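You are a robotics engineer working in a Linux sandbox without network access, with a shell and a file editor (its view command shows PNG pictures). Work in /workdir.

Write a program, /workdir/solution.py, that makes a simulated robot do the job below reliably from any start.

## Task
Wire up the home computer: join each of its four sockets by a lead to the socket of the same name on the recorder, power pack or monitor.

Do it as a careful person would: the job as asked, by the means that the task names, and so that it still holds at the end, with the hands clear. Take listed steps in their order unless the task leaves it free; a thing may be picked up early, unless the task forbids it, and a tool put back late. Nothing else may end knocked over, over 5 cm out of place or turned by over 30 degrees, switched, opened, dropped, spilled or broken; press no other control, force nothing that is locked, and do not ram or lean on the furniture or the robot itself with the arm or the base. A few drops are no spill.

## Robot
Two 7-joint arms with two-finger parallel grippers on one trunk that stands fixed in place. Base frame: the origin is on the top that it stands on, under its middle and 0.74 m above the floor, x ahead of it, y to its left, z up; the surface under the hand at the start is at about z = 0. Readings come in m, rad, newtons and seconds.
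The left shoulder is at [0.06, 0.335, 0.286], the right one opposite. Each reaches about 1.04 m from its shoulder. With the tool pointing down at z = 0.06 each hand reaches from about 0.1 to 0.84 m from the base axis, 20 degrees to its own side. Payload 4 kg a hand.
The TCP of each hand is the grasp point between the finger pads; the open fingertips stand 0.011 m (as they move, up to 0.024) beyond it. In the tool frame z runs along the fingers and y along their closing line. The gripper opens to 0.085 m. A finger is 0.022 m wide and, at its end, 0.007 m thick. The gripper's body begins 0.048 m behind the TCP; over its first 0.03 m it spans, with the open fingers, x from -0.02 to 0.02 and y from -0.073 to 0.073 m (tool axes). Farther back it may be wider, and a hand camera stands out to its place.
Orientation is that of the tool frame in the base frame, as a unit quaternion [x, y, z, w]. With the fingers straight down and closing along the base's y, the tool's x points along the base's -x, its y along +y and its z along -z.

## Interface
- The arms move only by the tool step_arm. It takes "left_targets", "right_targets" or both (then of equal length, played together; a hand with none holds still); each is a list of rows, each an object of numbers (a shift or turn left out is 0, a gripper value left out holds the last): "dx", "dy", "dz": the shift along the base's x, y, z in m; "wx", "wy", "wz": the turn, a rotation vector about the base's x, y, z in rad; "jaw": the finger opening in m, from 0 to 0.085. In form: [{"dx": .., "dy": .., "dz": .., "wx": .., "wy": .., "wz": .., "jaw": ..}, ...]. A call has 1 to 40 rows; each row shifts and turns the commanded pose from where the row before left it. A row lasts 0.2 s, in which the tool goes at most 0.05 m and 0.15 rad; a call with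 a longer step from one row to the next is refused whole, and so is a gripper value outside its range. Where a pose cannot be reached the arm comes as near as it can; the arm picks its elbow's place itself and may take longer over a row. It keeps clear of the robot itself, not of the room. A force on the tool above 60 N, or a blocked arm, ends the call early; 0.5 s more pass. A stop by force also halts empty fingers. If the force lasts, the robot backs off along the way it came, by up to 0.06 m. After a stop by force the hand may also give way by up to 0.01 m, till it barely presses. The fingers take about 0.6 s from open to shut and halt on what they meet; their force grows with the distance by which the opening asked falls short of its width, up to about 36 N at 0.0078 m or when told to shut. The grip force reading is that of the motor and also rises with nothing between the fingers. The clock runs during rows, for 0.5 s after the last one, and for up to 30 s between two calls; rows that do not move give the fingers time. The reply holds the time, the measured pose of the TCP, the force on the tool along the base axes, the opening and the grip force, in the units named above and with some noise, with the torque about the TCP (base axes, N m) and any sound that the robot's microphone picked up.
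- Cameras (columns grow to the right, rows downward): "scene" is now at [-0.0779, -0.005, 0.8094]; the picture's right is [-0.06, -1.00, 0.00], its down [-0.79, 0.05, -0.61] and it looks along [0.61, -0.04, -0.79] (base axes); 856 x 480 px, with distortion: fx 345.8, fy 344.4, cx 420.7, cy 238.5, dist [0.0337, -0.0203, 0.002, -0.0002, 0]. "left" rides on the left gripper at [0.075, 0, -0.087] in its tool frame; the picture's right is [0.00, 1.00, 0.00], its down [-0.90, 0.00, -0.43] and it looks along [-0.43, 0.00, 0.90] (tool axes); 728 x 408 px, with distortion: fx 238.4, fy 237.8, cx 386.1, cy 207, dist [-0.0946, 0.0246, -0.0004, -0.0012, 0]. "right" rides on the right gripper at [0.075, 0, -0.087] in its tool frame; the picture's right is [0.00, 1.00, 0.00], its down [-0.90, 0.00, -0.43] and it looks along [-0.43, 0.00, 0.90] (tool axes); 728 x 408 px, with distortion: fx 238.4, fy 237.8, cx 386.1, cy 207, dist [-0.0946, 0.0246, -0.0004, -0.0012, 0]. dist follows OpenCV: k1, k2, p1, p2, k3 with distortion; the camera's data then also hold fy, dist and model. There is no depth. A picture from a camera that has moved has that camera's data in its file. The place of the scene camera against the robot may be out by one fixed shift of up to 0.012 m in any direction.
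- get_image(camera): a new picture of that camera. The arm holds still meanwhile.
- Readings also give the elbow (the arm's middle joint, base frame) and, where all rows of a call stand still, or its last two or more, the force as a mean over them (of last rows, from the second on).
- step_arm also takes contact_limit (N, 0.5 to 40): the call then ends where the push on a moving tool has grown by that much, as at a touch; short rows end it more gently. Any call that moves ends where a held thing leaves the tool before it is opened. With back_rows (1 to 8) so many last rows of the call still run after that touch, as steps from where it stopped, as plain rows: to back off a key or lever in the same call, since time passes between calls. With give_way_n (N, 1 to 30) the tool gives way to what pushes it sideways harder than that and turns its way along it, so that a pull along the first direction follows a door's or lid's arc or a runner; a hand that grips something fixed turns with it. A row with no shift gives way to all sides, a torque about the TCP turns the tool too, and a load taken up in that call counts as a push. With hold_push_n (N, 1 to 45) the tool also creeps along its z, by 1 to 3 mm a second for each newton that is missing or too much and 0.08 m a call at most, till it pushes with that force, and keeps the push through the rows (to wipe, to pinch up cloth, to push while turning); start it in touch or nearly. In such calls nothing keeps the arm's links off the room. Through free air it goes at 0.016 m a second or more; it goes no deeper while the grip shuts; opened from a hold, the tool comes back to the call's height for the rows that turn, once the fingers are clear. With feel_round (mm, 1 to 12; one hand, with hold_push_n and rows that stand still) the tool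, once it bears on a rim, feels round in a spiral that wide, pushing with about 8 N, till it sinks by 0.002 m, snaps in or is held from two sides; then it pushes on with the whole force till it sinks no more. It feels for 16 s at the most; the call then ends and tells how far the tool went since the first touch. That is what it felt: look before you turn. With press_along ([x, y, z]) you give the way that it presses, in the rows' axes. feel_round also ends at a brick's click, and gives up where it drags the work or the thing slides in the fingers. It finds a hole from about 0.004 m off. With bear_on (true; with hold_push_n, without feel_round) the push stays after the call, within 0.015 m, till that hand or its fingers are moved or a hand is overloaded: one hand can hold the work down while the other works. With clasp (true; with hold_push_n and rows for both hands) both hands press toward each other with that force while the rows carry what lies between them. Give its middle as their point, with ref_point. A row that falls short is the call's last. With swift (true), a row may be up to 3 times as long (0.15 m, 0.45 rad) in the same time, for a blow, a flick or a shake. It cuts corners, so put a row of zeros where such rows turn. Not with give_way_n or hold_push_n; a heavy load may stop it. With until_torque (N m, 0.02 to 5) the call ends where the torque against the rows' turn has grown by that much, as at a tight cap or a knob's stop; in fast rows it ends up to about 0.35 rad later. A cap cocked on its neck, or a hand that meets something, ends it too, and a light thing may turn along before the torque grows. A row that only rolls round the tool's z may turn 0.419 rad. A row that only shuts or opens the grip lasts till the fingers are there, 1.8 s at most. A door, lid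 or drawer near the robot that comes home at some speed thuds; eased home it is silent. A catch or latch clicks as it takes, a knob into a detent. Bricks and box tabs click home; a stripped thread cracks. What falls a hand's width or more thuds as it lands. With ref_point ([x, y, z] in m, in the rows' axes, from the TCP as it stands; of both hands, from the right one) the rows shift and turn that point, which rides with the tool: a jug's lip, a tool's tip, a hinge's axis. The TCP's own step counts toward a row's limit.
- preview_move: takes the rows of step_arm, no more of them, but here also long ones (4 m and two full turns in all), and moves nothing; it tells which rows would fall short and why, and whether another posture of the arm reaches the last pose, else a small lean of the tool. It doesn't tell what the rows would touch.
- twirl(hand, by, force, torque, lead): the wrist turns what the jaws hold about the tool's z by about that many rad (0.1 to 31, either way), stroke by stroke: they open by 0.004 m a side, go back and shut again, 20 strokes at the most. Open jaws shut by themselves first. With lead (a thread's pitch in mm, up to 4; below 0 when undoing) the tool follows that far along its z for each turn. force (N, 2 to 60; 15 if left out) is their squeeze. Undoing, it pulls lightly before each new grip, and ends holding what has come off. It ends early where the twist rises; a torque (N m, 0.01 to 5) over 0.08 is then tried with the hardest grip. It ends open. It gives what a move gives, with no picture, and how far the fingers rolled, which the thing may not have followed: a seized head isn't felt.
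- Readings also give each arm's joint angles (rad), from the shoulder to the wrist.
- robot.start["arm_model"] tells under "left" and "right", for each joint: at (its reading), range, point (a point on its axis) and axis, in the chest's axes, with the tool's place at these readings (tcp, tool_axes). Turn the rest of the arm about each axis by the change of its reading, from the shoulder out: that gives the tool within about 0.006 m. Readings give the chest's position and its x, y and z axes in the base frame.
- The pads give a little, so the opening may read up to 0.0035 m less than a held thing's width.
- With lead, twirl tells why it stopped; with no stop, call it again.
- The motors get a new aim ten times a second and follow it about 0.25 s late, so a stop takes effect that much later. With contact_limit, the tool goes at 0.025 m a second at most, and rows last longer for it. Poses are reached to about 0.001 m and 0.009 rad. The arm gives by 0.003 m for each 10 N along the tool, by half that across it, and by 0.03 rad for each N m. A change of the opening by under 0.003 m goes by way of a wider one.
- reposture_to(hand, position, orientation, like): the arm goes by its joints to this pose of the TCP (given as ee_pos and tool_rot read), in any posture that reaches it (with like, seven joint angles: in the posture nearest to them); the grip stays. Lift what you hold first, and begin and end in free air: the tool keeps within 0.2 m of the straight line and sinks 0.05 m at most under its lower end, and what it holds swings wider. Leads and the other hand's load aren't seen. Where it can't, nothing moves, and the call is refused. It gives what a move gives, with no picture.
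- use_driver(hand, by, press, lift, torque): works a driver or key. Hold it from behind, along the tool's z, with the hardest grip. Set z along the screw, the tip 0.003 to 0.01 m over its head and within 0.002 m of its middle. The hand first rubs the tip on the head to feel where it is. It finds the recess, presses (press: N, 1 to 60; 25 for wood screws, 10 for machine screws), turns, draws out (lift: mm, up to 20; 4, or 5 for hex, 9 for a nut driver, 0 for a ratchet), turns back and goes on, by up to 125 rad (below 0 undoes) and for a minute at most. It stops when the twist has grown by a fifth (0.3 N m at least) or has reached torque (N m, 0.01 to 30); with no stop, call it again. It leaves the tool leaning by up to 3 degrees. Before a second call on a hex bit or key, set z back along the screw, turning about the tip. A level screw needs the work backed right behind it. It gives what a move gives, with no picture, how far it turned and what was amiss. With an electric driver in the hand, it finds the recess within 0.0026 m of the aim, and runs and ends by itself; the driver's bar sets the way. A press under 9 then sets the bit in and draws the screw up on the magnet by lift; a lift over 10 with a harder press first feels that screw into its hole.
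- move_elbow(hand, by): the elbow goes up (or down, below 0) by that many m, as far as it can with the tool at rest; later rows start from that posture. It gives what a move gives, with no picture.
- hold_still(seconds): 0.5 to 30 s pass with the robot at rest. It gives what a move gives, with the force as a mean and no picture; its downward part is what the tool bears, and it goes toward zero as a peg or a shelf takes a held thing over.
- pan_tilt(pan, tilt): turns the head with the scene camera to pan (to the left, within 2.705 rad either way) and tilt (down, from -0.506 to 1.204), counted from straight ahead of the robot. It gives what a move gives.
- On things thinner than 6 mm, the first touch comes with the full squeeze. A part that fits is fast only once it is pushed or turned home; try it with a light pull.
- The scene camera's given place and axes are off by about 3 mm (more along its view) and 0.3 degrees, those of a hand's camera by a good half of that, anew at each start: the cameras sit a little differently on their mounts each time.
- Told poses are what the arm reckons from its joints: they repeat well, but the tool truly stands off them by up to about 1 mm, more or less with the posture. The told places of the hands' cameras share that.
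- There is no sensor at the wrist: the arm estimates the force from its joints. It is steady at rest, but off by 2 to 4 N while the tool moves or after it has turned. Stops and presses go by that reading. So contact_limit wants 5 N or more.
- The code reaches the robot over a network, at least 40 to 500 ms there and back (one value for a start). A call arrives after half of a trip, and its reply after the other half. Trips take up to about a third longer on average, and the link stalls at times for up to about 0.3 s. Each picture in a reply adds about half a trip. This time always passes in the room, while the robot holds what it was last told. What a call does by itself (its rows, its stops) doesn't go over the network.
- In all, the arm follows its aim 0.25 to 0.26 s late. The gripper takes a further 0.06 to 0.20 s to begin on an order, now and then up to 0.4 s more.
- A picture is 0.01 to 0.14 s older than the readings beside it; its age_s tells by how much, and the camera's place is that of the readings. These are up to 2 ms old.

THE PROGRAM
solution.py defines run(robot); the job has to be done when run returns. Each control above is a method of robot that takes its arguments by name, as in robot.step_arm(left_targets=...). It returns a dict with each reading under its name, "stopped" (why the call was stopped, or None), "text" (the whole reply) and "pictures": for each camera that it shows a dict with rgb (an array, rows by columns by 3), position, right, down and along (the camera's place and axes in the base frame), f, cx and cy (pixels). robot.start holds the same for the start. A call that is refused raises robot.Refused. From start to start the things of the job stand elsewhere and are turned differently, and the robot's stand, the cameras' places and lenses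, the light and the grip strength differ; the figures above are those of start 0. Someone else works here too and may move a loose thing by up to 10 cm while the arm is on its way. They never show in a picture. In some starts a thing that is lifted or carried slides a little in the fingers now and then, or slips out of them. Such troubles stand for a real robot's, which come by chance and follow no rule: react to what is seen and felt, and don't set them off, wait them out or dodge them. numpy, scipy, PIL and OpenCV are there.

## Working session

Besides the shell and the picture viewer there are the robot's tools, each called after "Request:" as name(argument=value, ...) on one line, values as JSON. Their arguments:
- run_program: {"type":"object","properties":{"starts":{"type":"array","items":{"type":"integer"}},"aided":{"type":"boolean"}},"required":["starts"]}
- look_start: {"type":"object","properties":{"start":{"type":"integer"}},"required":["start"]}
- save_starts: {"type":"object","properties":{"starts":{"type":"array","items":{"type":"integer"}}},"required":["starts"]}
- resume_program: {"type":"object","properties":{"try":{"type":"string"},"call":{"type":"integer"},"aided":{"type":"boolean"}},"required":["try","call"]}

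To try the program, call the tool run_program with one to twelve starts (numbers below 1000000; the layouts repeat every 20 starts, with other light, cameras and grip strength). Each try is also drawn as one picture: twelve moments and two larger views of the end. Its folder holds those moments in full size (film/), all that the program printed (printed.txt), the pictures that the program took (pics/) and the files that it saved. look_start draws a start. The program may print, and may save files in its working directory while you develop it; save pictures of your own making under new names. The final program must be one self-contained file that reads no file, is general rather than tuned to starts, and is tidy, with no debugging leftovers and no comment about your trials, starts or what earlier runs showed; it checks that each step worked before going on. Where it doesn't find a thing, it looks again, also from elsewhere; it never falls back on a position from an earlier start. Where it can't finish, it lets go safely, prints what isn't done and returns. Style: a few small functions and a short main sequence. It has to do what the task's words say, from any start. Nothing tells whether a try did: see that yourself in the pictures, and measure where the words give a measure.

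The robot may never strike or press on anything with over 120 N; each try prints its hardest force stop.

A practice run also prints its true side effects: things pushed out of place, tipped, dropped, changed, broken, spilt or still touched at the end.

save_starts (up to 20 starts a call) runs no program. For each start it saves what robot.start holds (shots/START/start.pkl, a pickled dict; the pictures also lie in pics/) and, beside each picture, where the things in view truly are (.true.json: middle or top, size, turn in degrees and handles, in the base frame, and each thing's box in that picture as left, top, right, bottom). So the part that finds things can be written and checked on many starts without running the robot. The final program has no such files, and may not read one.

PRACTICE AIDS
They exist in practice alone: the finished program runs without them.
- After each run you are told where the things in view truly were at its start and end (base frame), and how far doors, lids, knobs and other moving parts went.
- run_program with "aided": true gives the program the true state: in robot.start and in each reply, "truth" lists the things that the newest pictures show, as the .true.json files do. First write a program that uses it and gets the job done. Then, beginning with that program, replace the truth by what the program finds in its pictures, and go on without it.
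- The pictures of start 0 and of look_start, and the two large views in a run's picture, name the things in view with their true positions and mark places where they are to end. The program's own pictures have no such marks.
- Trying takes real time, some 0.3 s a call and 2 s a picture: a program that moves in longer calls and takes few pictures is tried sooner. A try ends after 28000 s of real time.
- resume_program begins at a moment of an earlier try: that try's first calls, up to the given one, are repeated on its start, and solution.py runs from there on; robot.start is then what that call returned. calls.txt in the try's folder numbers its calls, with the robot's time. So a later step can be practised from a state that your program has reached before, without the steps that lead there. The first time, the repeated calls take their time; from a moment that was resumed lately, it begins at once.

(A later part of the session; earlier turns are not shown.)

View /workdir/tmp/a.png

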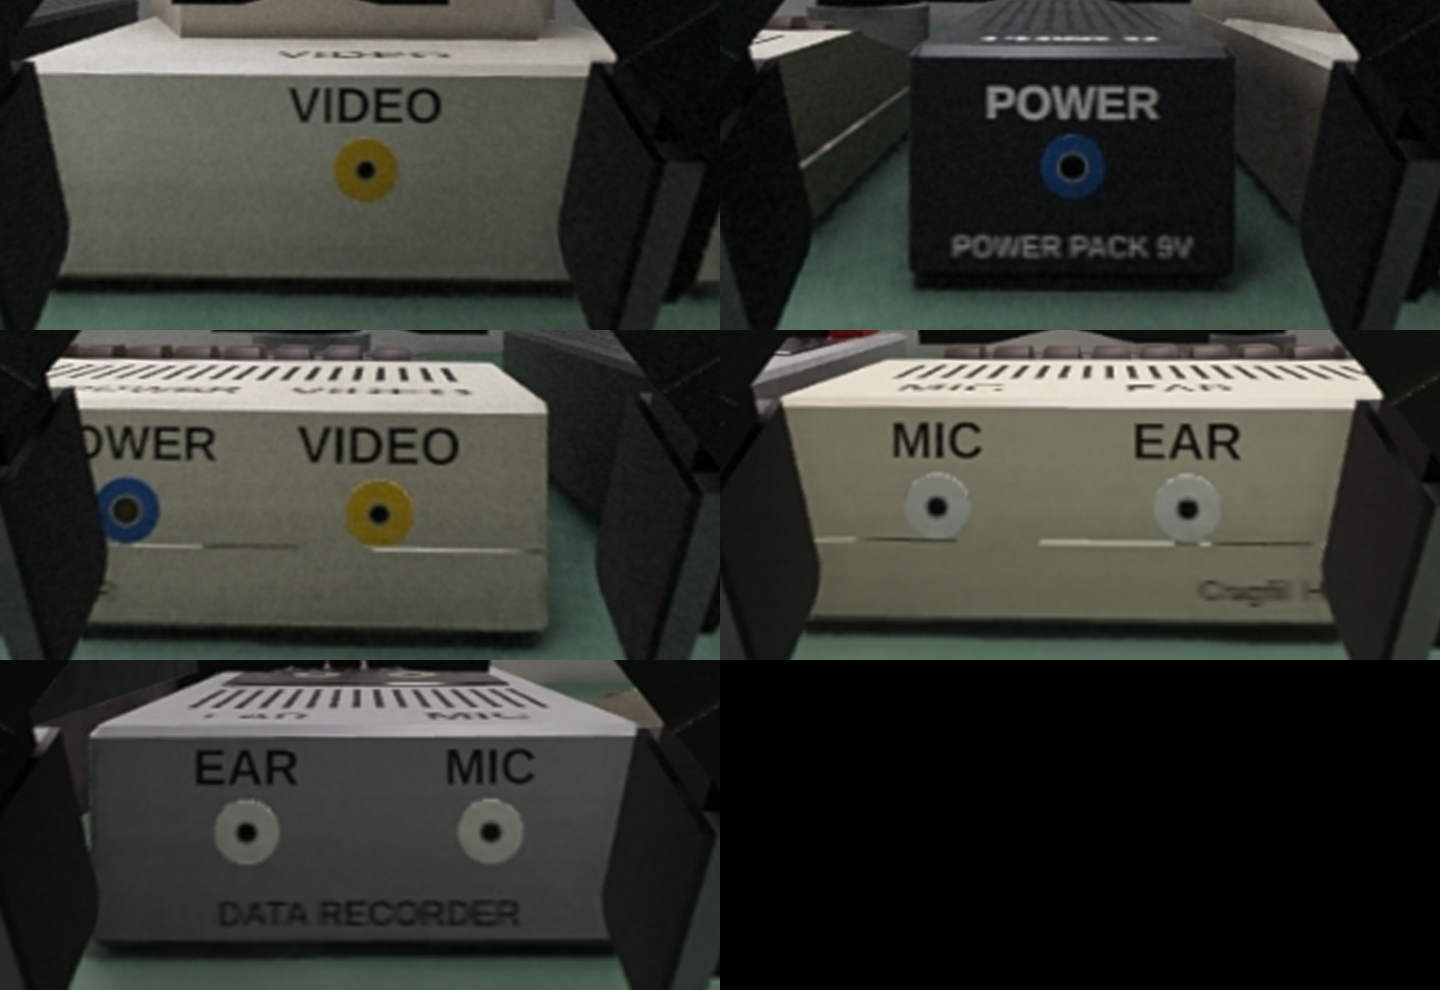

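View /workdir/tmp/b.png

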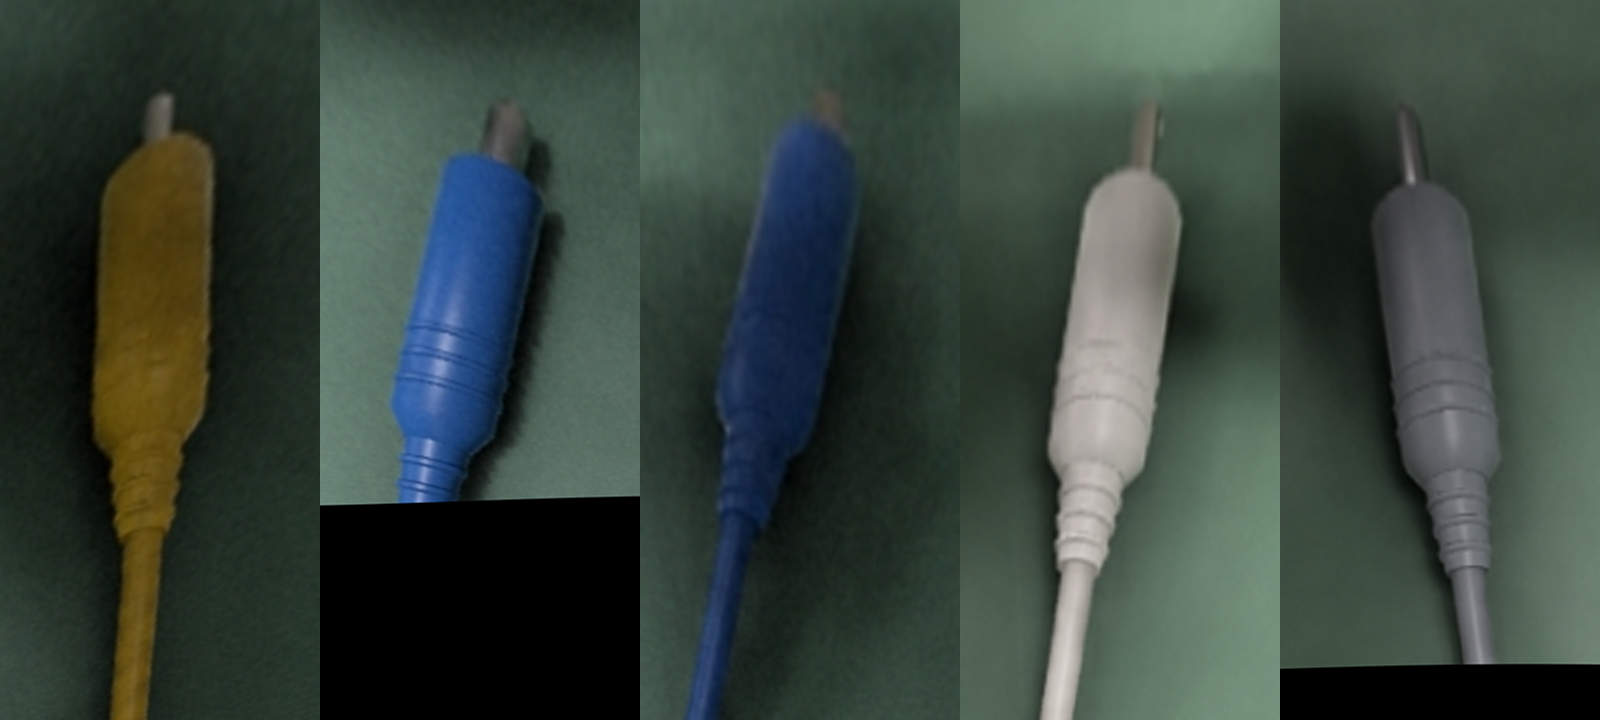

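```bash
cd /workdir; cat > exp_head.py <<'EOF'
import numpy as np, pickle
from scipy.spatial.transform import Rotation as Rot
np.set_printoptions(precision=4, suppress=True, linewidth=200)
def rot(yaw, lean=0):
    return Rot.from_euler('z', yaw) * Rot.from_euler('y', lean) * Rot.from_euler('x', np.pi)
class Arm:
    def __init__(s, robot, h):
        s.r, s.h, s.st = robot, h, robot.start
        s.sync()
    def sync(s):
        s.p = np.array(s.st[s.h+'_ee_pos']); s.R = Rot.from_quat(s.st[s.h+'_tool_rot'])
    def show(s, tag=''):
        st, h = s.st, s.h
        print(f"{tag:10s} t={st['t']} cmd={s.p} err={(np.array(st[h+'_ee_pos'])-s.p)*1000} rerr={(Rot.from_quat(st[h+'_tool_rot'])*s.R.inv()).as_rotvec()} F={st[h+'_contact_force']} M={st[h+'_moment']} w={st[h+'_grip_width']} g={st[h+'_grasp_force']} stop={st['stopped']}")
        extra = [l for l in st['text'].split('\n') if not l.startswith(('left_','right_','t:','chest','head'))]
        if extra: print('      ', extra)
    def rows(s, rows, tag='', **kw):
        s.st = s.r.step_arm(**{s.h+'_targets': rows}, **kw); s.show(tag)
    def go(s, p=None, R=None, jaw=None, v=0.04, w=0.14, wait=0, tag='go', **kw):
        p = s.p if p is None else np.array(p, float); R = s.R if R is None else R
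        d = p - s.p; r = (R * s.R.inv()).as_rotvec()
        n = int(max(1, np.ceil(np.linalg.norm(d) / v), np.ceil(np.linalg.norm(r) / w)))
        rr = [dict(zip(('dx','dy','dz','wx','wy','wz'), map(float, np.r_[d, r] / n))) for _ in range(n)]
        if jaw is not None: rr[0]['jaw'] = jaw
        s.p, s.R = p, R
        s.rows(rr + [{'dx': 0.0}] * wait, tag, **kw)
    def shot(s):
        return s.r.get_image(camera=s.h)
EOF
cat exp_head.py > solution.py; cat >> solution.py <<'EOF'
def run(robot):
    A = Arm(robot, 'right'); L = Arm(robot, 'left')
    A.go([0.5,-0.2,0.25], rot(np.pi/2)); A.go([0.5,-0.13,0.15], rot(0))
    L.go([0.5,0.2,0.25], rot(-np.pi/2)); L.go([0.5,0.2,0.2], rot(0))
    A.go(wait=3, tag='settle'); A.shot()
    yaw = np.radians(-9); u = np.array([np.cos(yaw), np.sin(yaw), 0])
    g = np.array([0.506,-0.121,0.006]) + 0.002*u
    A.go(g+[0,0,0.05], rot(yaw), jaw=0.03, wait=2); A.shot()
    A.go(g+[0,0,0.0195], v=0.01, wait=2); A.shot()
    A.go(jaw=0.0, tag='shut'); A.go(wait=2); A.shot()
    A.go(g+[0,0,0.05], v=0.01, wait=2); A.shot()
    yaw = np.radians(-2); u = np.array([np.cos(yaw), np.sin(yaw), 0])
    s = np.array([0.4125,-0.1039,0.033])
    A.go(s+u*(0.031+0.015)+[0,0,0.0195], rot(yaw), v=0.015, wait=2); A.shot()
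    A.go(s+u*(0.031+0.004)+[0,0,0.0195], rot(yaw), v=0.005, wait=2); A.shot()
    A.rows([{'dx':0.0}]*3, 'feel', hold_push_n=20, feel_round=4, press_along=list(-u)); print(A.st['text']); A.shot()
    A.sync(); A.go(wait=3); 
    A.go(A.p+u*0.001, wait=3, tag='pull'); A.go(A.p+u*0.001, wait=3, tag='pull')
    A.go(jaw=0.03, wait=1); A.shot()
    A.go(A.p+[0.02,0,0.05], wait=1); print(A.shot()['truth'])
EOF
```

```text
(no output)
```

Request:
run_program(starts=[9], aided=true)

```text
start 9: the program ran to its end; ended at 41 s after 28 calls; force stops 0; side effects: none; picture: runs/004_start9/film.png
truly, at the start (base frame, m): white lead middle [0.611, -0.258, 0.002]; white plug middle [0.506, -0.121, 0.006], turned 81.0 degrees; white plug middle [0.469, -0.358, 0.006], turned 81.0 degrees; grey lead middle [0.604, -0.235, 0.003]; grey plug middle [0.504, -0.183, 0.006], turned 98.0 degrees; grey plug middle [0.522, -0.312, 0.006], turned 98.0 degrees; blue lead middle [0.614, 0.136, 0.002]; blue plug middle [0.488, 0.036, 0.006], turned 78.0 degrees; blue plug middle [0.542, 0.28, 0.006], turned 78.0 degrees; yellow lead middle [0.638, 0.153, 0.002]; yellow plug middle [0.497, -0.039, 0.006], turned 88.0 degrees; yellow plug middle [0.511, 0.356, 0.006], turned 88.0 degrees; power pack middle [0.295, 0.165, 0.031], turned 90.0 degrees; test monitor middle [0.297, 0.324, 0.095], turned 89.0 degrees; power resistor middle [0.448, -0.515, 0.115], turned 98.0 degrees; data recorder middle [0.295, -0.297, 0.033], turned 90.0 degrees
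truly, at the end (base frame, m): white lead middle [0.569, -0.234, 0.009]; white plug middle [0.423, -0.105, 0.032], turned 88.0 degrees; white plug middle [0.47, -0.358, 0.006], turned 87.0 degrees; grey lead middle [0.6, -0.228, 0.003]; grey plug middle [0.501, -0.182, 0.006], turned 105.0 degrees; grey plug middle [0.521, -0.312, 0.006], turned 100.0 degrees; blue lead middle [0.614, 0.136, 0.002]; blue plug middle [0.488, 0.036, 0.006], turned 78.0 degrees; blue plug middle [0.542, 0.28, 0.006], turned 78.0 degrees; yellow lead middle [0.638, 0.153, 0.002]; yellow plug middle [0.497, -0.039, 0.006], turned 88.0 degrees; yellow plug middle [0.511, 0.356, 0.006], turned 88.0 degrees; home computer middle [0.3, -0.055, 0.032], turned 88.0 degrees; data recorder middle [0.295, -0.297, 0.033], turned 90.0 degrees; power pack middle [0.295, 0.165, 0.031], turned 90.0 degrees; test monitor middle [0.297, 0.324, 0.095], turned 89.0 degrees
 g=0.0 stop=None
       ["right joints allow a turn about the tool's z of: [3.491, -4.712]"]
[{'name': 'white lead', 'centre': [0.569, -0.234, 0.009], 'corners': [[0.45, -0.106, 0.033], [0.497, -0.36, 0.006], [0.618, -0.342, 0.002], [0.57, -0.128, 0.01]], 'top_z': 0.033}, {'name': 'white plug', 'centre': [0.423, -0.105, 0.032], 'size': [0.012, 0.012, 0.058], 'yaw': 88.0, 'tilt': 89, 'foot_top_z': [0.026, 0.038]}, {'name': 'white plug', 'centre': [0.47, -0.358, 0.006], 'size': [0.012, 0.012, 0.058], 'yaw': 87.0, 'tilt': 90, 'foot_top_z': [0.0, 0.012]}, {'name': 'grey lead', 'centre': [0.6, -0.228, 0.003], 'corners': [[0.527, -0.175, 0.006], [0.548, -0.307, 0.006], [0.633, -0.27, 0.002], [0.616, -0.171, 0.002]], 'top_z': 0.006}, {'name': 'grey plug', 'centre': [0.501, -0.182, 0.006], 'size': [0.012, 0.012, 0.058], 'yaw': 105.0, 'tilt': 90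, 'foot_top_z': [0.0, 0.012]}, {'name': 'grey plug', 'centre': [0.521, -0.312, 0.006], 'size': [0.012, 0.012, 0.058], 'yaw': 100.0, 'tilt': 90, 'foot_top_z': [0.0, 0.012]}, {'name': 'blue lead', 'centre': [0.614, 0.136, 0.002], 'corners': [[0.512, 0.031, 0.006], [0.601, 0.027, 0.002], [0.648, 0.241, 0.002], [0.566, 0.275, 0.006]], 'top_z': 0.006}, {'name': 'blue plug', 'centre': [0.488, 0.036, 0.006], 'size': [0.012, 0.012, 0.054], 'yaw': 78.0, 'tilt': 90, 'foot_top_z': [0.0, 0.012]}, {'name': 'blue plug', 'centre': [0.542, 0.28, 0.006], 'size': [0.012, 0.012, 0.054], 'yaw': 78.0, 'tilt': 90, 'foot_top_z': [0.0, 0.012]}, {'name': 'yellow lead', 'centre': [0.638, 0.153, 0.002], 'corners': [[0.522, -0.04, 0.006], [0.645, -0.032, 0.002], [0.66, 0.333, 0.002], [0.536, 0.355, 0.006]], 'top_z': 0.006}, {'name': 'yellow plug', 'centre': [0.497, -0.039, 0.006], 'size': [0.012, 0.012, 0.054], 'yaw': 88.0, 'tilt': 90, 'foot_top_z': [0.0, 0.012]}, {'name': 'yellow plug', 'centre': [0.511, 0.356, 0.006], 'size': [0.012, 0.012, 0.054], 'yaw': 88.0, 'tilt': 90, 'foot_top_z': [0.0, 0.012]}, {'name': 'home computer', 'centre': [0.3, -0.055, 0.032], 'size': [0.29, 0.22, 0.063], 'yaw': 88.0, 'tilt': 0, 'foot_top_z': [0.0, 0.063]}, {'name': 'data recorder', 'centre': [0.295, -0.297, 0.033], 'size': [0.14, 0.22, 0.065], 'yaw': 90.0, 'tilt': 0, 'foot_top_z': [0.0, 0.065]}, {'name': 'power pack', 'centre': [0.295, 0.165, 0.031], 'size': [0.084, 0.22, 0.062], 'yaw': 90.0, 'tilt': 0, 'foot_top_z': [0.0, 0.062]}, {'name': 'test monitor', 'centre': [0.297, 0.324, 0.095], 'size': [0.18, 0.22, 0.19], 'yaw': 89.0, 'tilt': 0, 'foot_top_z': [0.0, 0.19]}]
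```

```bash
cd /workdir; cut -c1-330 runs/004_start9/printed.txt | grep -v "allow a turn.*\"\]$" ; cat > mont.py <<'EOF'
import sys,glob,cv2,numpy as np
# mont.py rundir out cols [crop x0 y0 x1 y1 scale] [first last]
d,out,cols=sys.argv[1],sys.argv[2],int(sys.argv[3])
fs=[f for f in sorted(glob.glob(d+'/pics/*.png')) if '000_' not in f and 'scene' not in f]
a=[float(x) for x in sys.argv[4:]]
if len(a)>5: fs=[f for f in fs if a[5]<=int(f.split('/')[-1].split('_')[0])<=a[6]]
ims=[]
for f in fs:
    im=cv2.imread(f)
    if a: im=cv2.resize(im[int(a[1]):int(a[3]),int(a[0]):int(a[2])],None,fx=a[4],fy=a[4],interpolation=cv2.INTER_CUBIC if a[4]>1 else cv2.INTER_AREA)
    cv2.putText(im,f.split('/')[-1][:-4],(3,14),0,0.5,(0,0,255),1);ims.append(im)
while len(ims)%cols: ims.append(ims[0]*0)
cv2.imwrite(out,np.vstack([np.hstack(ims[i:i+cols]) for i in range(0,len(ims),cols)]))
EOF
python3 mont.py runs/004_start9 tmp/a.png 3 256 130 516 380 2
```

```text
go         t=3.2 cmd=[ 0.5  -0.2   0.25] err=[-0.5  0.9  0. ] rerr=[ 0.     -0.0028 -0.0028] F=[-3.0, 1.8, 0.8] M=[-0.48, -0.45, -0.17] w=0.0852 g=0.0 stop=None
go         t=6.3 cmd=[ 0.5  -0.13  0.15] err=[-0.1 -0.4  0.3] rerr=[ 0.002 -0.002 -0.004] F=[-4.0, 3.4, 1.6] M=[-0.79, -0.67, -0.11] w=0.0852 g=0.0 stop=None
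go         t=9.4 cmd=[0.5  0.2  0.25] err=[-0.5 -0.1  0.3] rerr=[ 0.0014  0.0042 -0.    ] F=[-0.2, -1.6, 0.2] M=[0.42, -0.06, -0.17] w=0.0852 g=0.0 stop=None
go         t=12.5 cmd=[0.5 0.2 0.2] err=[-0.2  1.  -0.9] rerr=[-0.002  0.004  0.004] F=[-1.3, -1.4, 0.1] M=[0.34, -0.07, -0.08] w=0.0852 g=0.2 stop=None
settle     t=13.9 cmd=[ 0.5  -0.13  0.15] err=[ 0.2 -0.1  0.2] rerr=[ 0.002 -0.004  0.   ] F=[-3.6, 2.9, 2.1] M=[-0.64, -0.58, -0.09] w=0.0852 g=0.0 stop=None
go         t=15.9 cmd=[ 0.508  -0.1213  0.056 ] err=[0.3246 0.0129 0.1   ] rerr=[0.0002 0.002  0.0009] F=[-3.1, 2.5, 1.9] M=[-0.58, -0.48, -0.11] w=0.03 g=0.1 stop=None
go         t=18.1 cmd=[ 0.508  -0.1213  0.0255] err=[0.2246 0.3129 1.    ] rerr=[0.0002 0.002  0.0009] F=[-4.0, 1.9, 1.1] M=[-0.52, -0.6, -0.23] w=0.03 g=0.1 stop=None
shut       t=19.6 cmd=[ 0.508  -0.1213  0.0255] err=[0.3246 0.3129 1.2   ] rerr=[0.0002 0.002  0.0009] F=[-4.0, 1.8, 1.3] M=[-0.5, -0.61, -0.18] w=0.0116 g=23.2 stop=None
go         t=20.9 cmd=[ 0.508  -0.1213  0.0255] err=[0.3246 0.3129 1.2   ] rerr=[0.0002 0.002  0.0009] F=[-4.0, 2.0, 1.4] M=[-0.5, -0.62, -0.2] w=0.0116 g=23.2 stop=None
go         t=23.0 cmd=[ 0.508  -0.1213  0.056 ] err=[ 0.1246 -0.4871  0.2   ] rerr=[0.0002 0.002  0.0009] F=[-3.8, 2.3, 1.2] M=[-0.47, -0.59, -0.12] w=0.0116 g=23.1 stop=None
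go         t=25.2 cmd=[ 0.4585 -0.1055  0.0525] err=[-0.372   0.0054  0.6   ] rerr=[ 0.002  -0.      0.0009] F=[-2.6, 2.0, 1.6] M=[-0.53, -0.28, -0.17] w=0.0116 g=22.9 stop=None
go         t=27.1 cmd=[ 0.4475 -0.1051  0.0525] err=[ 0.1213 -0.4785  0.2   ] rerr=[ 0.002  -0.      0.0009] F=[-2.9, 2.9, 2.3] M=[-0.71, -0.42, -0.21] w=0.0116 g=22.7 stop=None
feel       t=32.1 cmd=[ 0.4475 -0.1051  0.0525] err=[-23.0787  -0.0785   1.4   ] rerr=[ 0.0087 -0.0722 -0.0031] F=[-2.2, 2.5, 1.0] M=[-0.51, -0.36, -0.22] w=0.0116 g=22.4 stop=stopped in row 3 (right hand): it sank and bears again, or is held from two sides; the commanded pose is now the measured one
       ["right joints allow a turn about the tool's z of: [3.491, -4.712]", 'the right tool went since the first touch: [-0.0101, -0.0007, 0.0009]', 'heard: snap', 'stopped in row 3 (right hand): it sank and bears again, or is held from two sides; the commanded pose is now the measured one']
t: 32.1
left_ee_pos: [0.4998, 0.2009, 0.1993]
left_tool_rot: [1.0, 0.0, -0.001, 0.001]
left_contact_force: [-1.2, -1.4, 0.0]
left_mean force: [-1.06, -1.39, -0.3]
left_moment: [0.54, -0.06, -0.07]
left_grip_width: 0.0852
left_grasp_force: 0.1
left_joint angles: [0.3, 0.456, 0.026, 1.63, -0.016, 1.058, -0.269]
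left_elbow: [0.2391, 0.28, 0.6639]
right_ee_pos: [0.4244, -0.1052, 0.0539]
right_tool_rot: [0.999, -0.019, 0.036, -0.005]
right_contact_force: [-2.2, 2.5, 1.0]
right_mean force: [4.7, 2.18, 0.03]
right_moment: [-0.51, -0.36, -0.22]
right_grip_width: 0.0116
right_grasp_force: 22.4
right_joint angles: [0.4, 0.634, -0.246, 1.965, 0.361, 0.52, -0.942]
right_elbow: [0.29, -0.2389, 0.626]
right joints allow a turn about the tool's z of: [3.491, -4.712]
the right tool went since the first touch: [-0.0101, -0.0007, 0.0009]
chest position: [0.0, 0.0001, 0.2858]
chest axes: [[1.0, 0.0, 0.0], [0.0, 1.0, 0.0], [0.0, 0.0, 1.0]]
head pan, tilt: [0.253, 0.822]
heard: snap
stopped in row 3 (right hand): it sank and bears again, or is held from two sides; the commanded pose is now the measured one
go         t=33.9 cmd=[ 0.4244 -0.1052  0.0539] err=[0. 0. 0.] rerr=[0. 0. 0.] F=[-2.4, 2.1, 0.8] M=[-0.53, -0.34, -0.21] w=0.0116 g=22.8 stop=None
pull       t=35.3 cmd=[ 0.4254 -0.1052  0.0539] err=[-0.8994  0.1349 -0.1   ] rerr=[0.0001 0.004  0.    ] F=[-6.1, 2.0, 2.2] M=[-0.65, -0.32, -0.22] w=0.0116 g=23.0 stop=None
pull       t=36.8 cmd=[ 0.4264 -0.1053  0.0539] err=[-1.8988  0.1698 -0.2   ] rerr=[0.    0.006 0.002] F=[-7.3, 1.1, 2.8] M=[-0.62, -0.2, -0.2] w=0.0116 g=22.8 stop=None
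go         t=38.7 cmd=[ 0.4264 -0.1053  0.0539] err=[-1.7988  0.1698 -0.2   ] rerr=[0.0001 0.008  0.002 ] F=[-3.0, 1.9, 2.0] M=[-0.56, -0.42, -0.18] w=0.0296 g=0.0 stop=None
go         t=40.2 cmd=[ 0.4464 -0.1053  0.1039] err=[0.4012 0.1698 0.9   ] rerr=[ 0.0019 -0.002   0.0021] F=[-3.8, 1.9, 2.0] M=[-0.75, -0.53, -0.22] w=0.0296 g=0.0 stop=None
[{'name': 'white lead', 'centre': [0.569, -0.234, 0.009], 'corners': [[0.45, -0.106, 0.033], [0.497, -0.36, 0.006], [0.618, -0.342, 0.002], [0.57, -0.128, 0.01]], 'top_z': 0.033}, {'name': 'white plug', 'centre': [0.423, -0.105, 0.032], 'size': [0.012, 0.012, 0.058], 'yaw': 88.0, 'tilt': 89, 'foot_top_z': [0.026, 0.038]}, {'name
```

View /workdir/tmp/a.png

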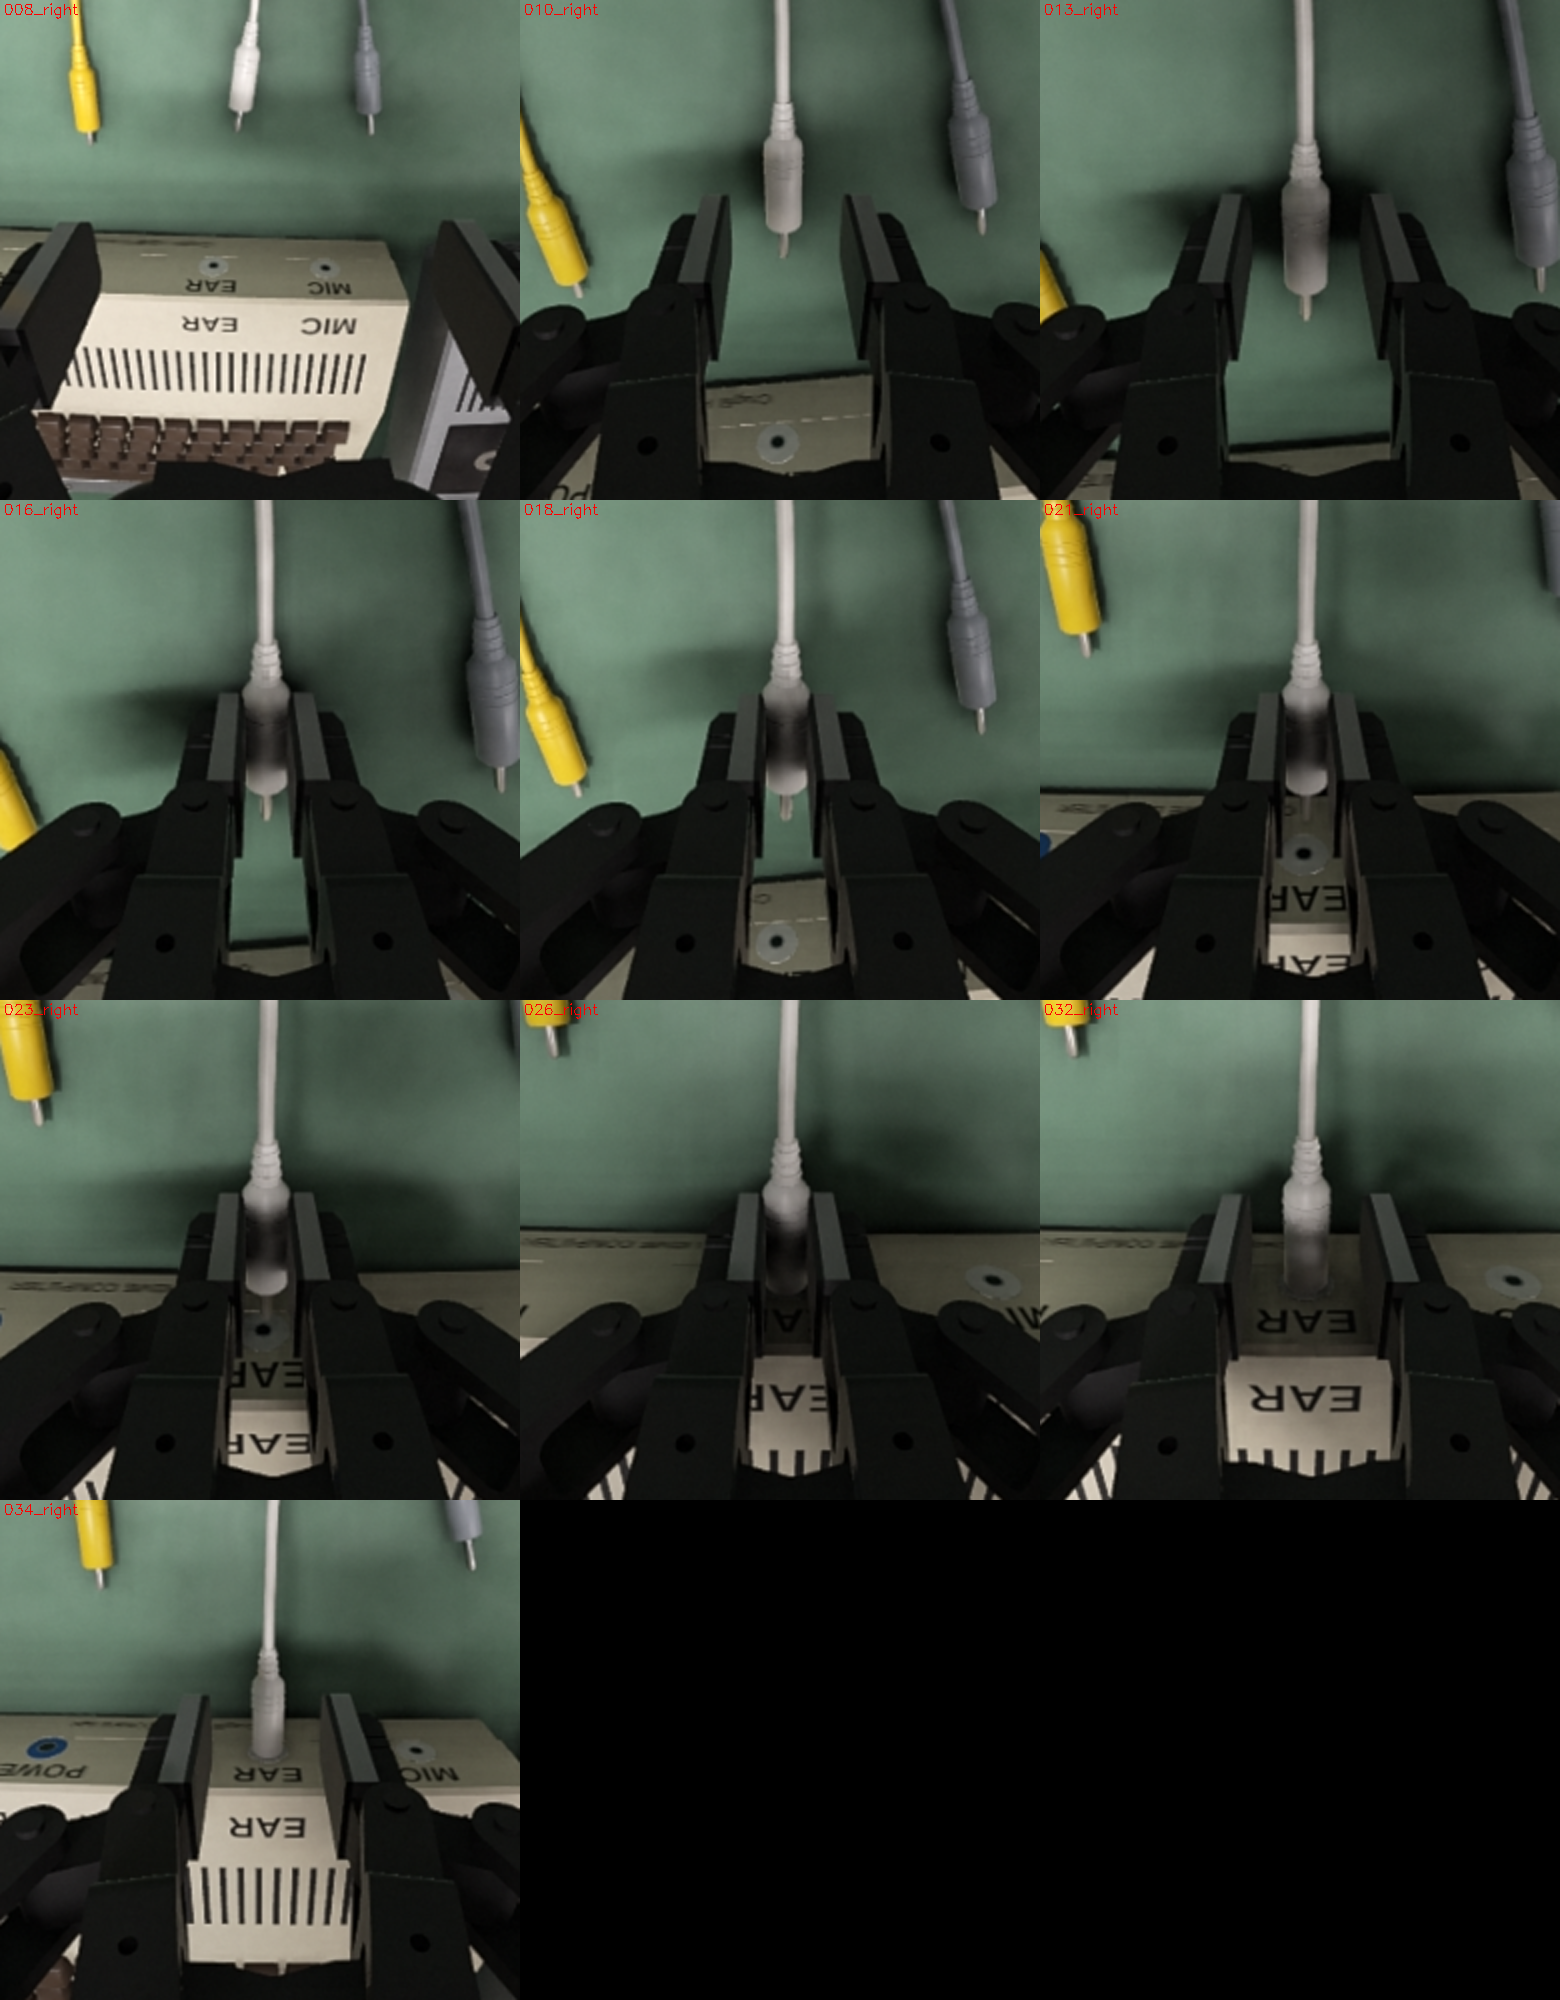

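View /workdir/runs/004_start9/film.png

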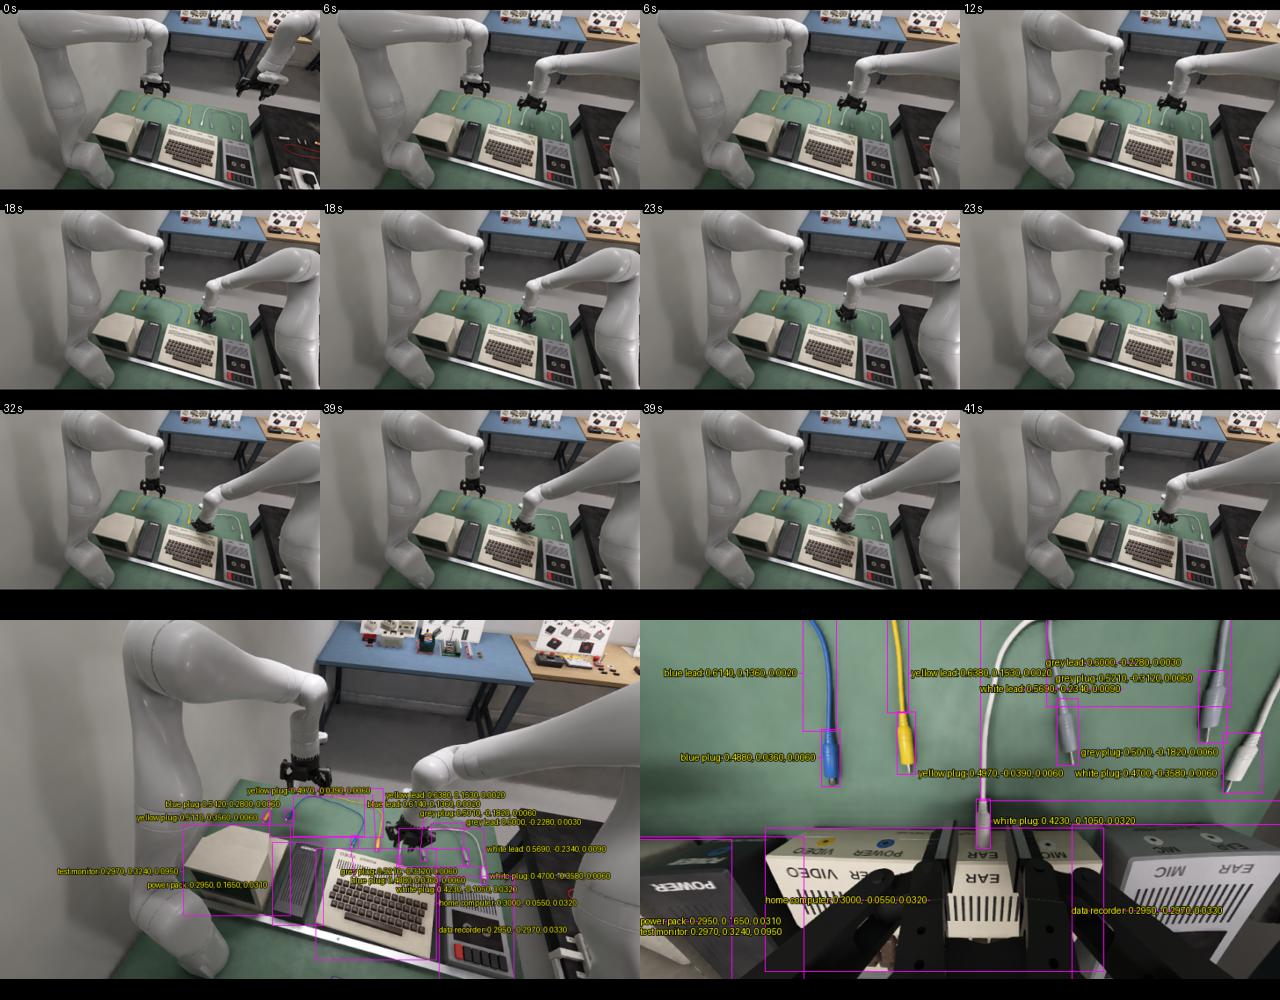

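```bash
cd /workdir; sed -i 's/if not l.startswith((.left_.,.right_.,/if not l.startswith(("left joints","right joints","left_","right_",/' exp_head.py; sed -i "s/F={st\[h+'_contact_force'\]}/F={st.get(h+'_mean force', st[h+'_contact_force'])}/" exp_head.py
cat exp_head.py > solution.py; cat >> solution.py <<'EOF'
def truth(A, names):
    print('   ', [(t['name'], t['centre'], t.get('yaw'), t.get('tilt')) for t in A.shot()['truth'] if t['name'] in names])
def run(robot):
    # start 13: power pack far from the rail
    T = robot.start['truth']
    pack = [t for t in T if t['name']=='power pack'][0]; mon = [t for t in T if t['name']=='test monitor'][0]
    L = Arm(robot, 'left')
    L.go([0.5,0.2,0.27], rot(-np.pi/2)); L.go([0.55,0.2,0.2], rot(0))
    for dev, name in ((pack,'blue plug'), (mon,'yellow plug')):
        T = L.shot()['truth']
        pl = max([t for t in T if t['name']==name], key=lambda t: t['centre'][1])
        yaw = np.radians(pl['yaw']-90); u = np.array([np.cos(yaw), np.sin(yaw), 0])
        g = np.array(pl['centre']) - 0.001*u
        L.go(g+[0,0,0.05], rot(yaw), jaw=0.03, wait=2); L.shot()
        L.go(g+[0,0,0.019], v=0.01, wait=2)
        L.go(jaw=0.0, tag='shut')
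        L.go(g+[0,0,0.05], v=0.01, wait=2); L.shot()
        yaw = np.radians(dev['yaw']-90); u = np.array([np.cos(yaw), np.sin(yaw), 0])
        s = np.array([*dev['centre'][:2], 0.032]) + 0.11*u
        L.go(s+u*(0.026+0.025)+[0,0,0.019], rot(yaw), v=0.015, wait=2); truth(L, (name, dev['name']))
        L.go(s+u*(0.026+0.003)+[0,0,0.019], rot(yaw), v=0.005, wait=2); truth(L, (name, dev['name']))
        for i in range(10):
            L.go(L.p-u*0.002, wait=3, tag=f'in {i}')
            if i%3==0: truth(L, (name, dev['name']))
        L.go(L.p+u*0.002, wait=3, tag='pull'); L.go(L.p+u*0.002, wait=3, tag='pull'); L.go(L.p+u*0.002, wait=3, tag='pull'); truth(L, (name, dev['name']))
        L.go(jaw=0.03, wait=1)
        L.go(L.p+[0.02,0,0.05], wait=1); truth(L, (name, dev['name']))
        L.go([0.55,0.2,0.2], rot(0))
EOF
```

```text
(no output)
```

Request:
run_program(starts=[13], aided=true)

```text
start 13: the program ran to its end; ended at 74 s after 68 calls; force stops 0; side effects: none; picture: runs/005_start13/film.png
truly, at the start (base frame, m): white lead middle [0.615, -0.24, 0.003]; white plug middle [0.491, -0.124, 0.006], turned 89.0 degrees; white plug middle [0.488, -0.363, 0.006], turned 94.0 degrees; grey lead middle [0.618, -0.26, 0.003]; grey plug middle [0.535, -0.184, 0.006], turned 83.0 degrees; grey plug middle [0.519, -0.313, 0.006], turned 84.0 degrees; blue lead middle [0.617, 0.134, 0.002]; blue plug middle [0.485, 0.043, 0.006], turned 73.0 degrees; blue plug middle [0.556, 0.282, 0.006], turned 73.0 degrees; yellow lead middle [0.648, 0.15, 0.0]; yellow plug middle [0.485, -0.024, 0.006], turned 81.0 degrees; yellow plug middle [0.546, 0.366, 0.006], turned 81.0 degrees; power pack middle [0.356, 0.169, 0.031], turned 92.0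 degrees; test monitor middle [0.307, 0.341, 0.095], turned 83.0 degrees; power resistor middle [0.448, -0.515, 0.115], turned 98.0 degrees; home computer middle [0.31, -0.044, 0.032], turned 88.0 degrees
truly, at the end (base frame, m): white lead middle [0.615, -0.24, 0.003]; white plug middle [0.491, -0.124, 0.006], turned 89.0 degrees; white plug middle [0.488, -0.363, 0.006], turned 94.0 degrees; grey lead middle [0.618, -0.26, 0.003]; grey plug middle [0.535, -0.184, 0.006], turned 83.0 degrees; grey plug middle [0.519, -0.313, 0.006], turned 84.0 degrees; blue lead middle [0.588, 0.085, 0.009]; blue plug middle [0.485, 0.04, 0.006], turned 56.0 degrees; blue plug middle [0.481, 0.172, 0.032], turned 92.0 degrees; yellow lead middle [0.604, 0.142, 0.006]; yellow plug middle [0.485, -0.024, 0.006], turned 81.0 degrees; yellow plug middle [0.432, 0.325, 0.032], turned 83.0 degrees; power pack middle [0.353, 0.168, 0.031], turned 92.0 degrees; power resistor middle [0.448, -0.515, 0.115], turned 98.0 degrees; test monitor middle [0.306, 0.341, 0.095], turned 83.0 degrees; data recorder middle [0.31, -0.298, 0.033], turned 90.0 degrees
[ 3.5466 -1.3226  0.2   ] rerr=[-0.0027 -0.0119  0.0021] F=[11.0, 5.83, -7.43] M=[-1.11, 0.55, 0.23] w=0.012 g=23.2 stop=None
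in 6       t=60.8 cmd=[0.4311 0.3258 0.051 ] err=[ 4.7317 -2.0663  0.2   ] rerr=[-0.0029 -0.0139  0.0001] F=[12.71, 6.12, -5.82] M=[-1.2, 0.55, 0.23] w=0.012 g=22.6 stop=None
    [('yellow plug', [0.485, -0.024, 0.006], 81.0, 90), ('yellow plug', [0.437, 0.324, 0.032], 83.0, 90), ('test monitor', [0.306, 0.341, 0.095], 83.0, 0)]
in 7       t=62.3 cmd=[0.4291 0.326  0.051 ] err=[ 6.1168 -2.0101  0.2   ] rerr=[-0.0032 -0.0198  0.0001] F=[13.29, 5.67, -8.14] M=[-1.16, 0.34, 0.17] w=0.012 g=22.6 stop=None
in 8       t=63.6 cmd=[0.4271 0.3263 0.051 ] err=[ 4.1019 -1.7538  0.1   ] rerr=[-0.0029 -0.0139  0.0001] F=[12.79, 5.3, -6.24] M=[-1.21, 0.73, 0.25] w=0.012 g=22.6 stop=None
       ['heard: snap']
in 9       t=65.0 cmd=[0.4251 0.3265 0.051 ] err=[ 5.887  -1.9975  0.2   ] rerr=[-0.0031 -0.0178  0.0001] F=[15.1, 5.61, -7.39] M=[-1.21, 0.67, 0.24] w=0.012 g=23.2 stop=None
    [('yellow plug', [0.485, -0.024, 0.006], 81.0, 90), ('yellow plug', [0.433, 0.325, 0.032], 83.0, 89), ('test monitor', [0.306, 0.341, 0.095], 83.0, 0)]
pull       t=66.5 cmd=[0.4271 0.3263 0.051 ] err=[ 4.0019 -1.7538  0.1   ] rerr=[-0.0007 -0.012   0.0001] F=[13.15, 5.07, -6.79] M=[-1.07, 0.8, 0.26] w=0.012 g=22.9 stop=None
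pull       t=67.8 cmd=[0.4291 0.326  0.051 ] err=[ 2.0168 -1.5101 -0.    ] rerr=[-0.0025 -0.0079  0.0001] F=[10.23, 4.51, -5.23] M=[-0.94, 0.9, 0.26] w=0.012 g=23.3 stop=None
pull       t=69.2 cmd=[0.4311 0.3258 0.051 ] err=[ 0.1317 -1.2663 -0.2   ] rerr=[-0.0021 -0.0019  0.0001] F=[7.75, 3.27, -3.39] M=[-0.76, 0.94, 0.25] w=0.012 g=23.2 stop=None
    [('yellow plug', [0.485, -0.024, 0.006], 81.0, 90), ('yellow plug', [0.432, 0.325, 0.032], 83.0, 90), ('test monitor', [0.306, 0.341, 0.095], 83.0, 0)]
go         t=70.7 cmd=[0.4311 0.3258 0.051 ] err=[-1.0683 -0.2663  0.9   ] rerr=[-0.0021 -0.0019  0.0001] F=[5.59, 7.68, -3.58] M=[-1.13, 0.95, 0.17] w=0.0305 g=0.0 stop=None
go         t=71.8 cmd=[0.4511 0.3258 0.101 ] err=[-0.5683 -0.7663  0.6   ] rerr=[-0.0022 -0.0039  0.0001] F=[2.8, 9.1, -1.1] M=[-1.15, 0.53, 0.18] w=0.0305 g=0.1 stop=None
    [('yellow plug', [0.485, -0.024, 0.006], 81.0, 90), ('yellow plug', [0.432, 0.325, 0.032], 83.0, 90), ('test monitor', [0.306, 0.341, 0.095], 83.0, 0)]
go         t=73.5 cmd=[0.55 0.2  0.2 ] err=[-0.8 -1.2  0.9] rerr=[ 0.002 -0.002 -0.006] F=[4.2, 9.2, -3.6] M=[-1.12, 0.84, 0.18] w=0.0305 g=0.0 stop=None
```

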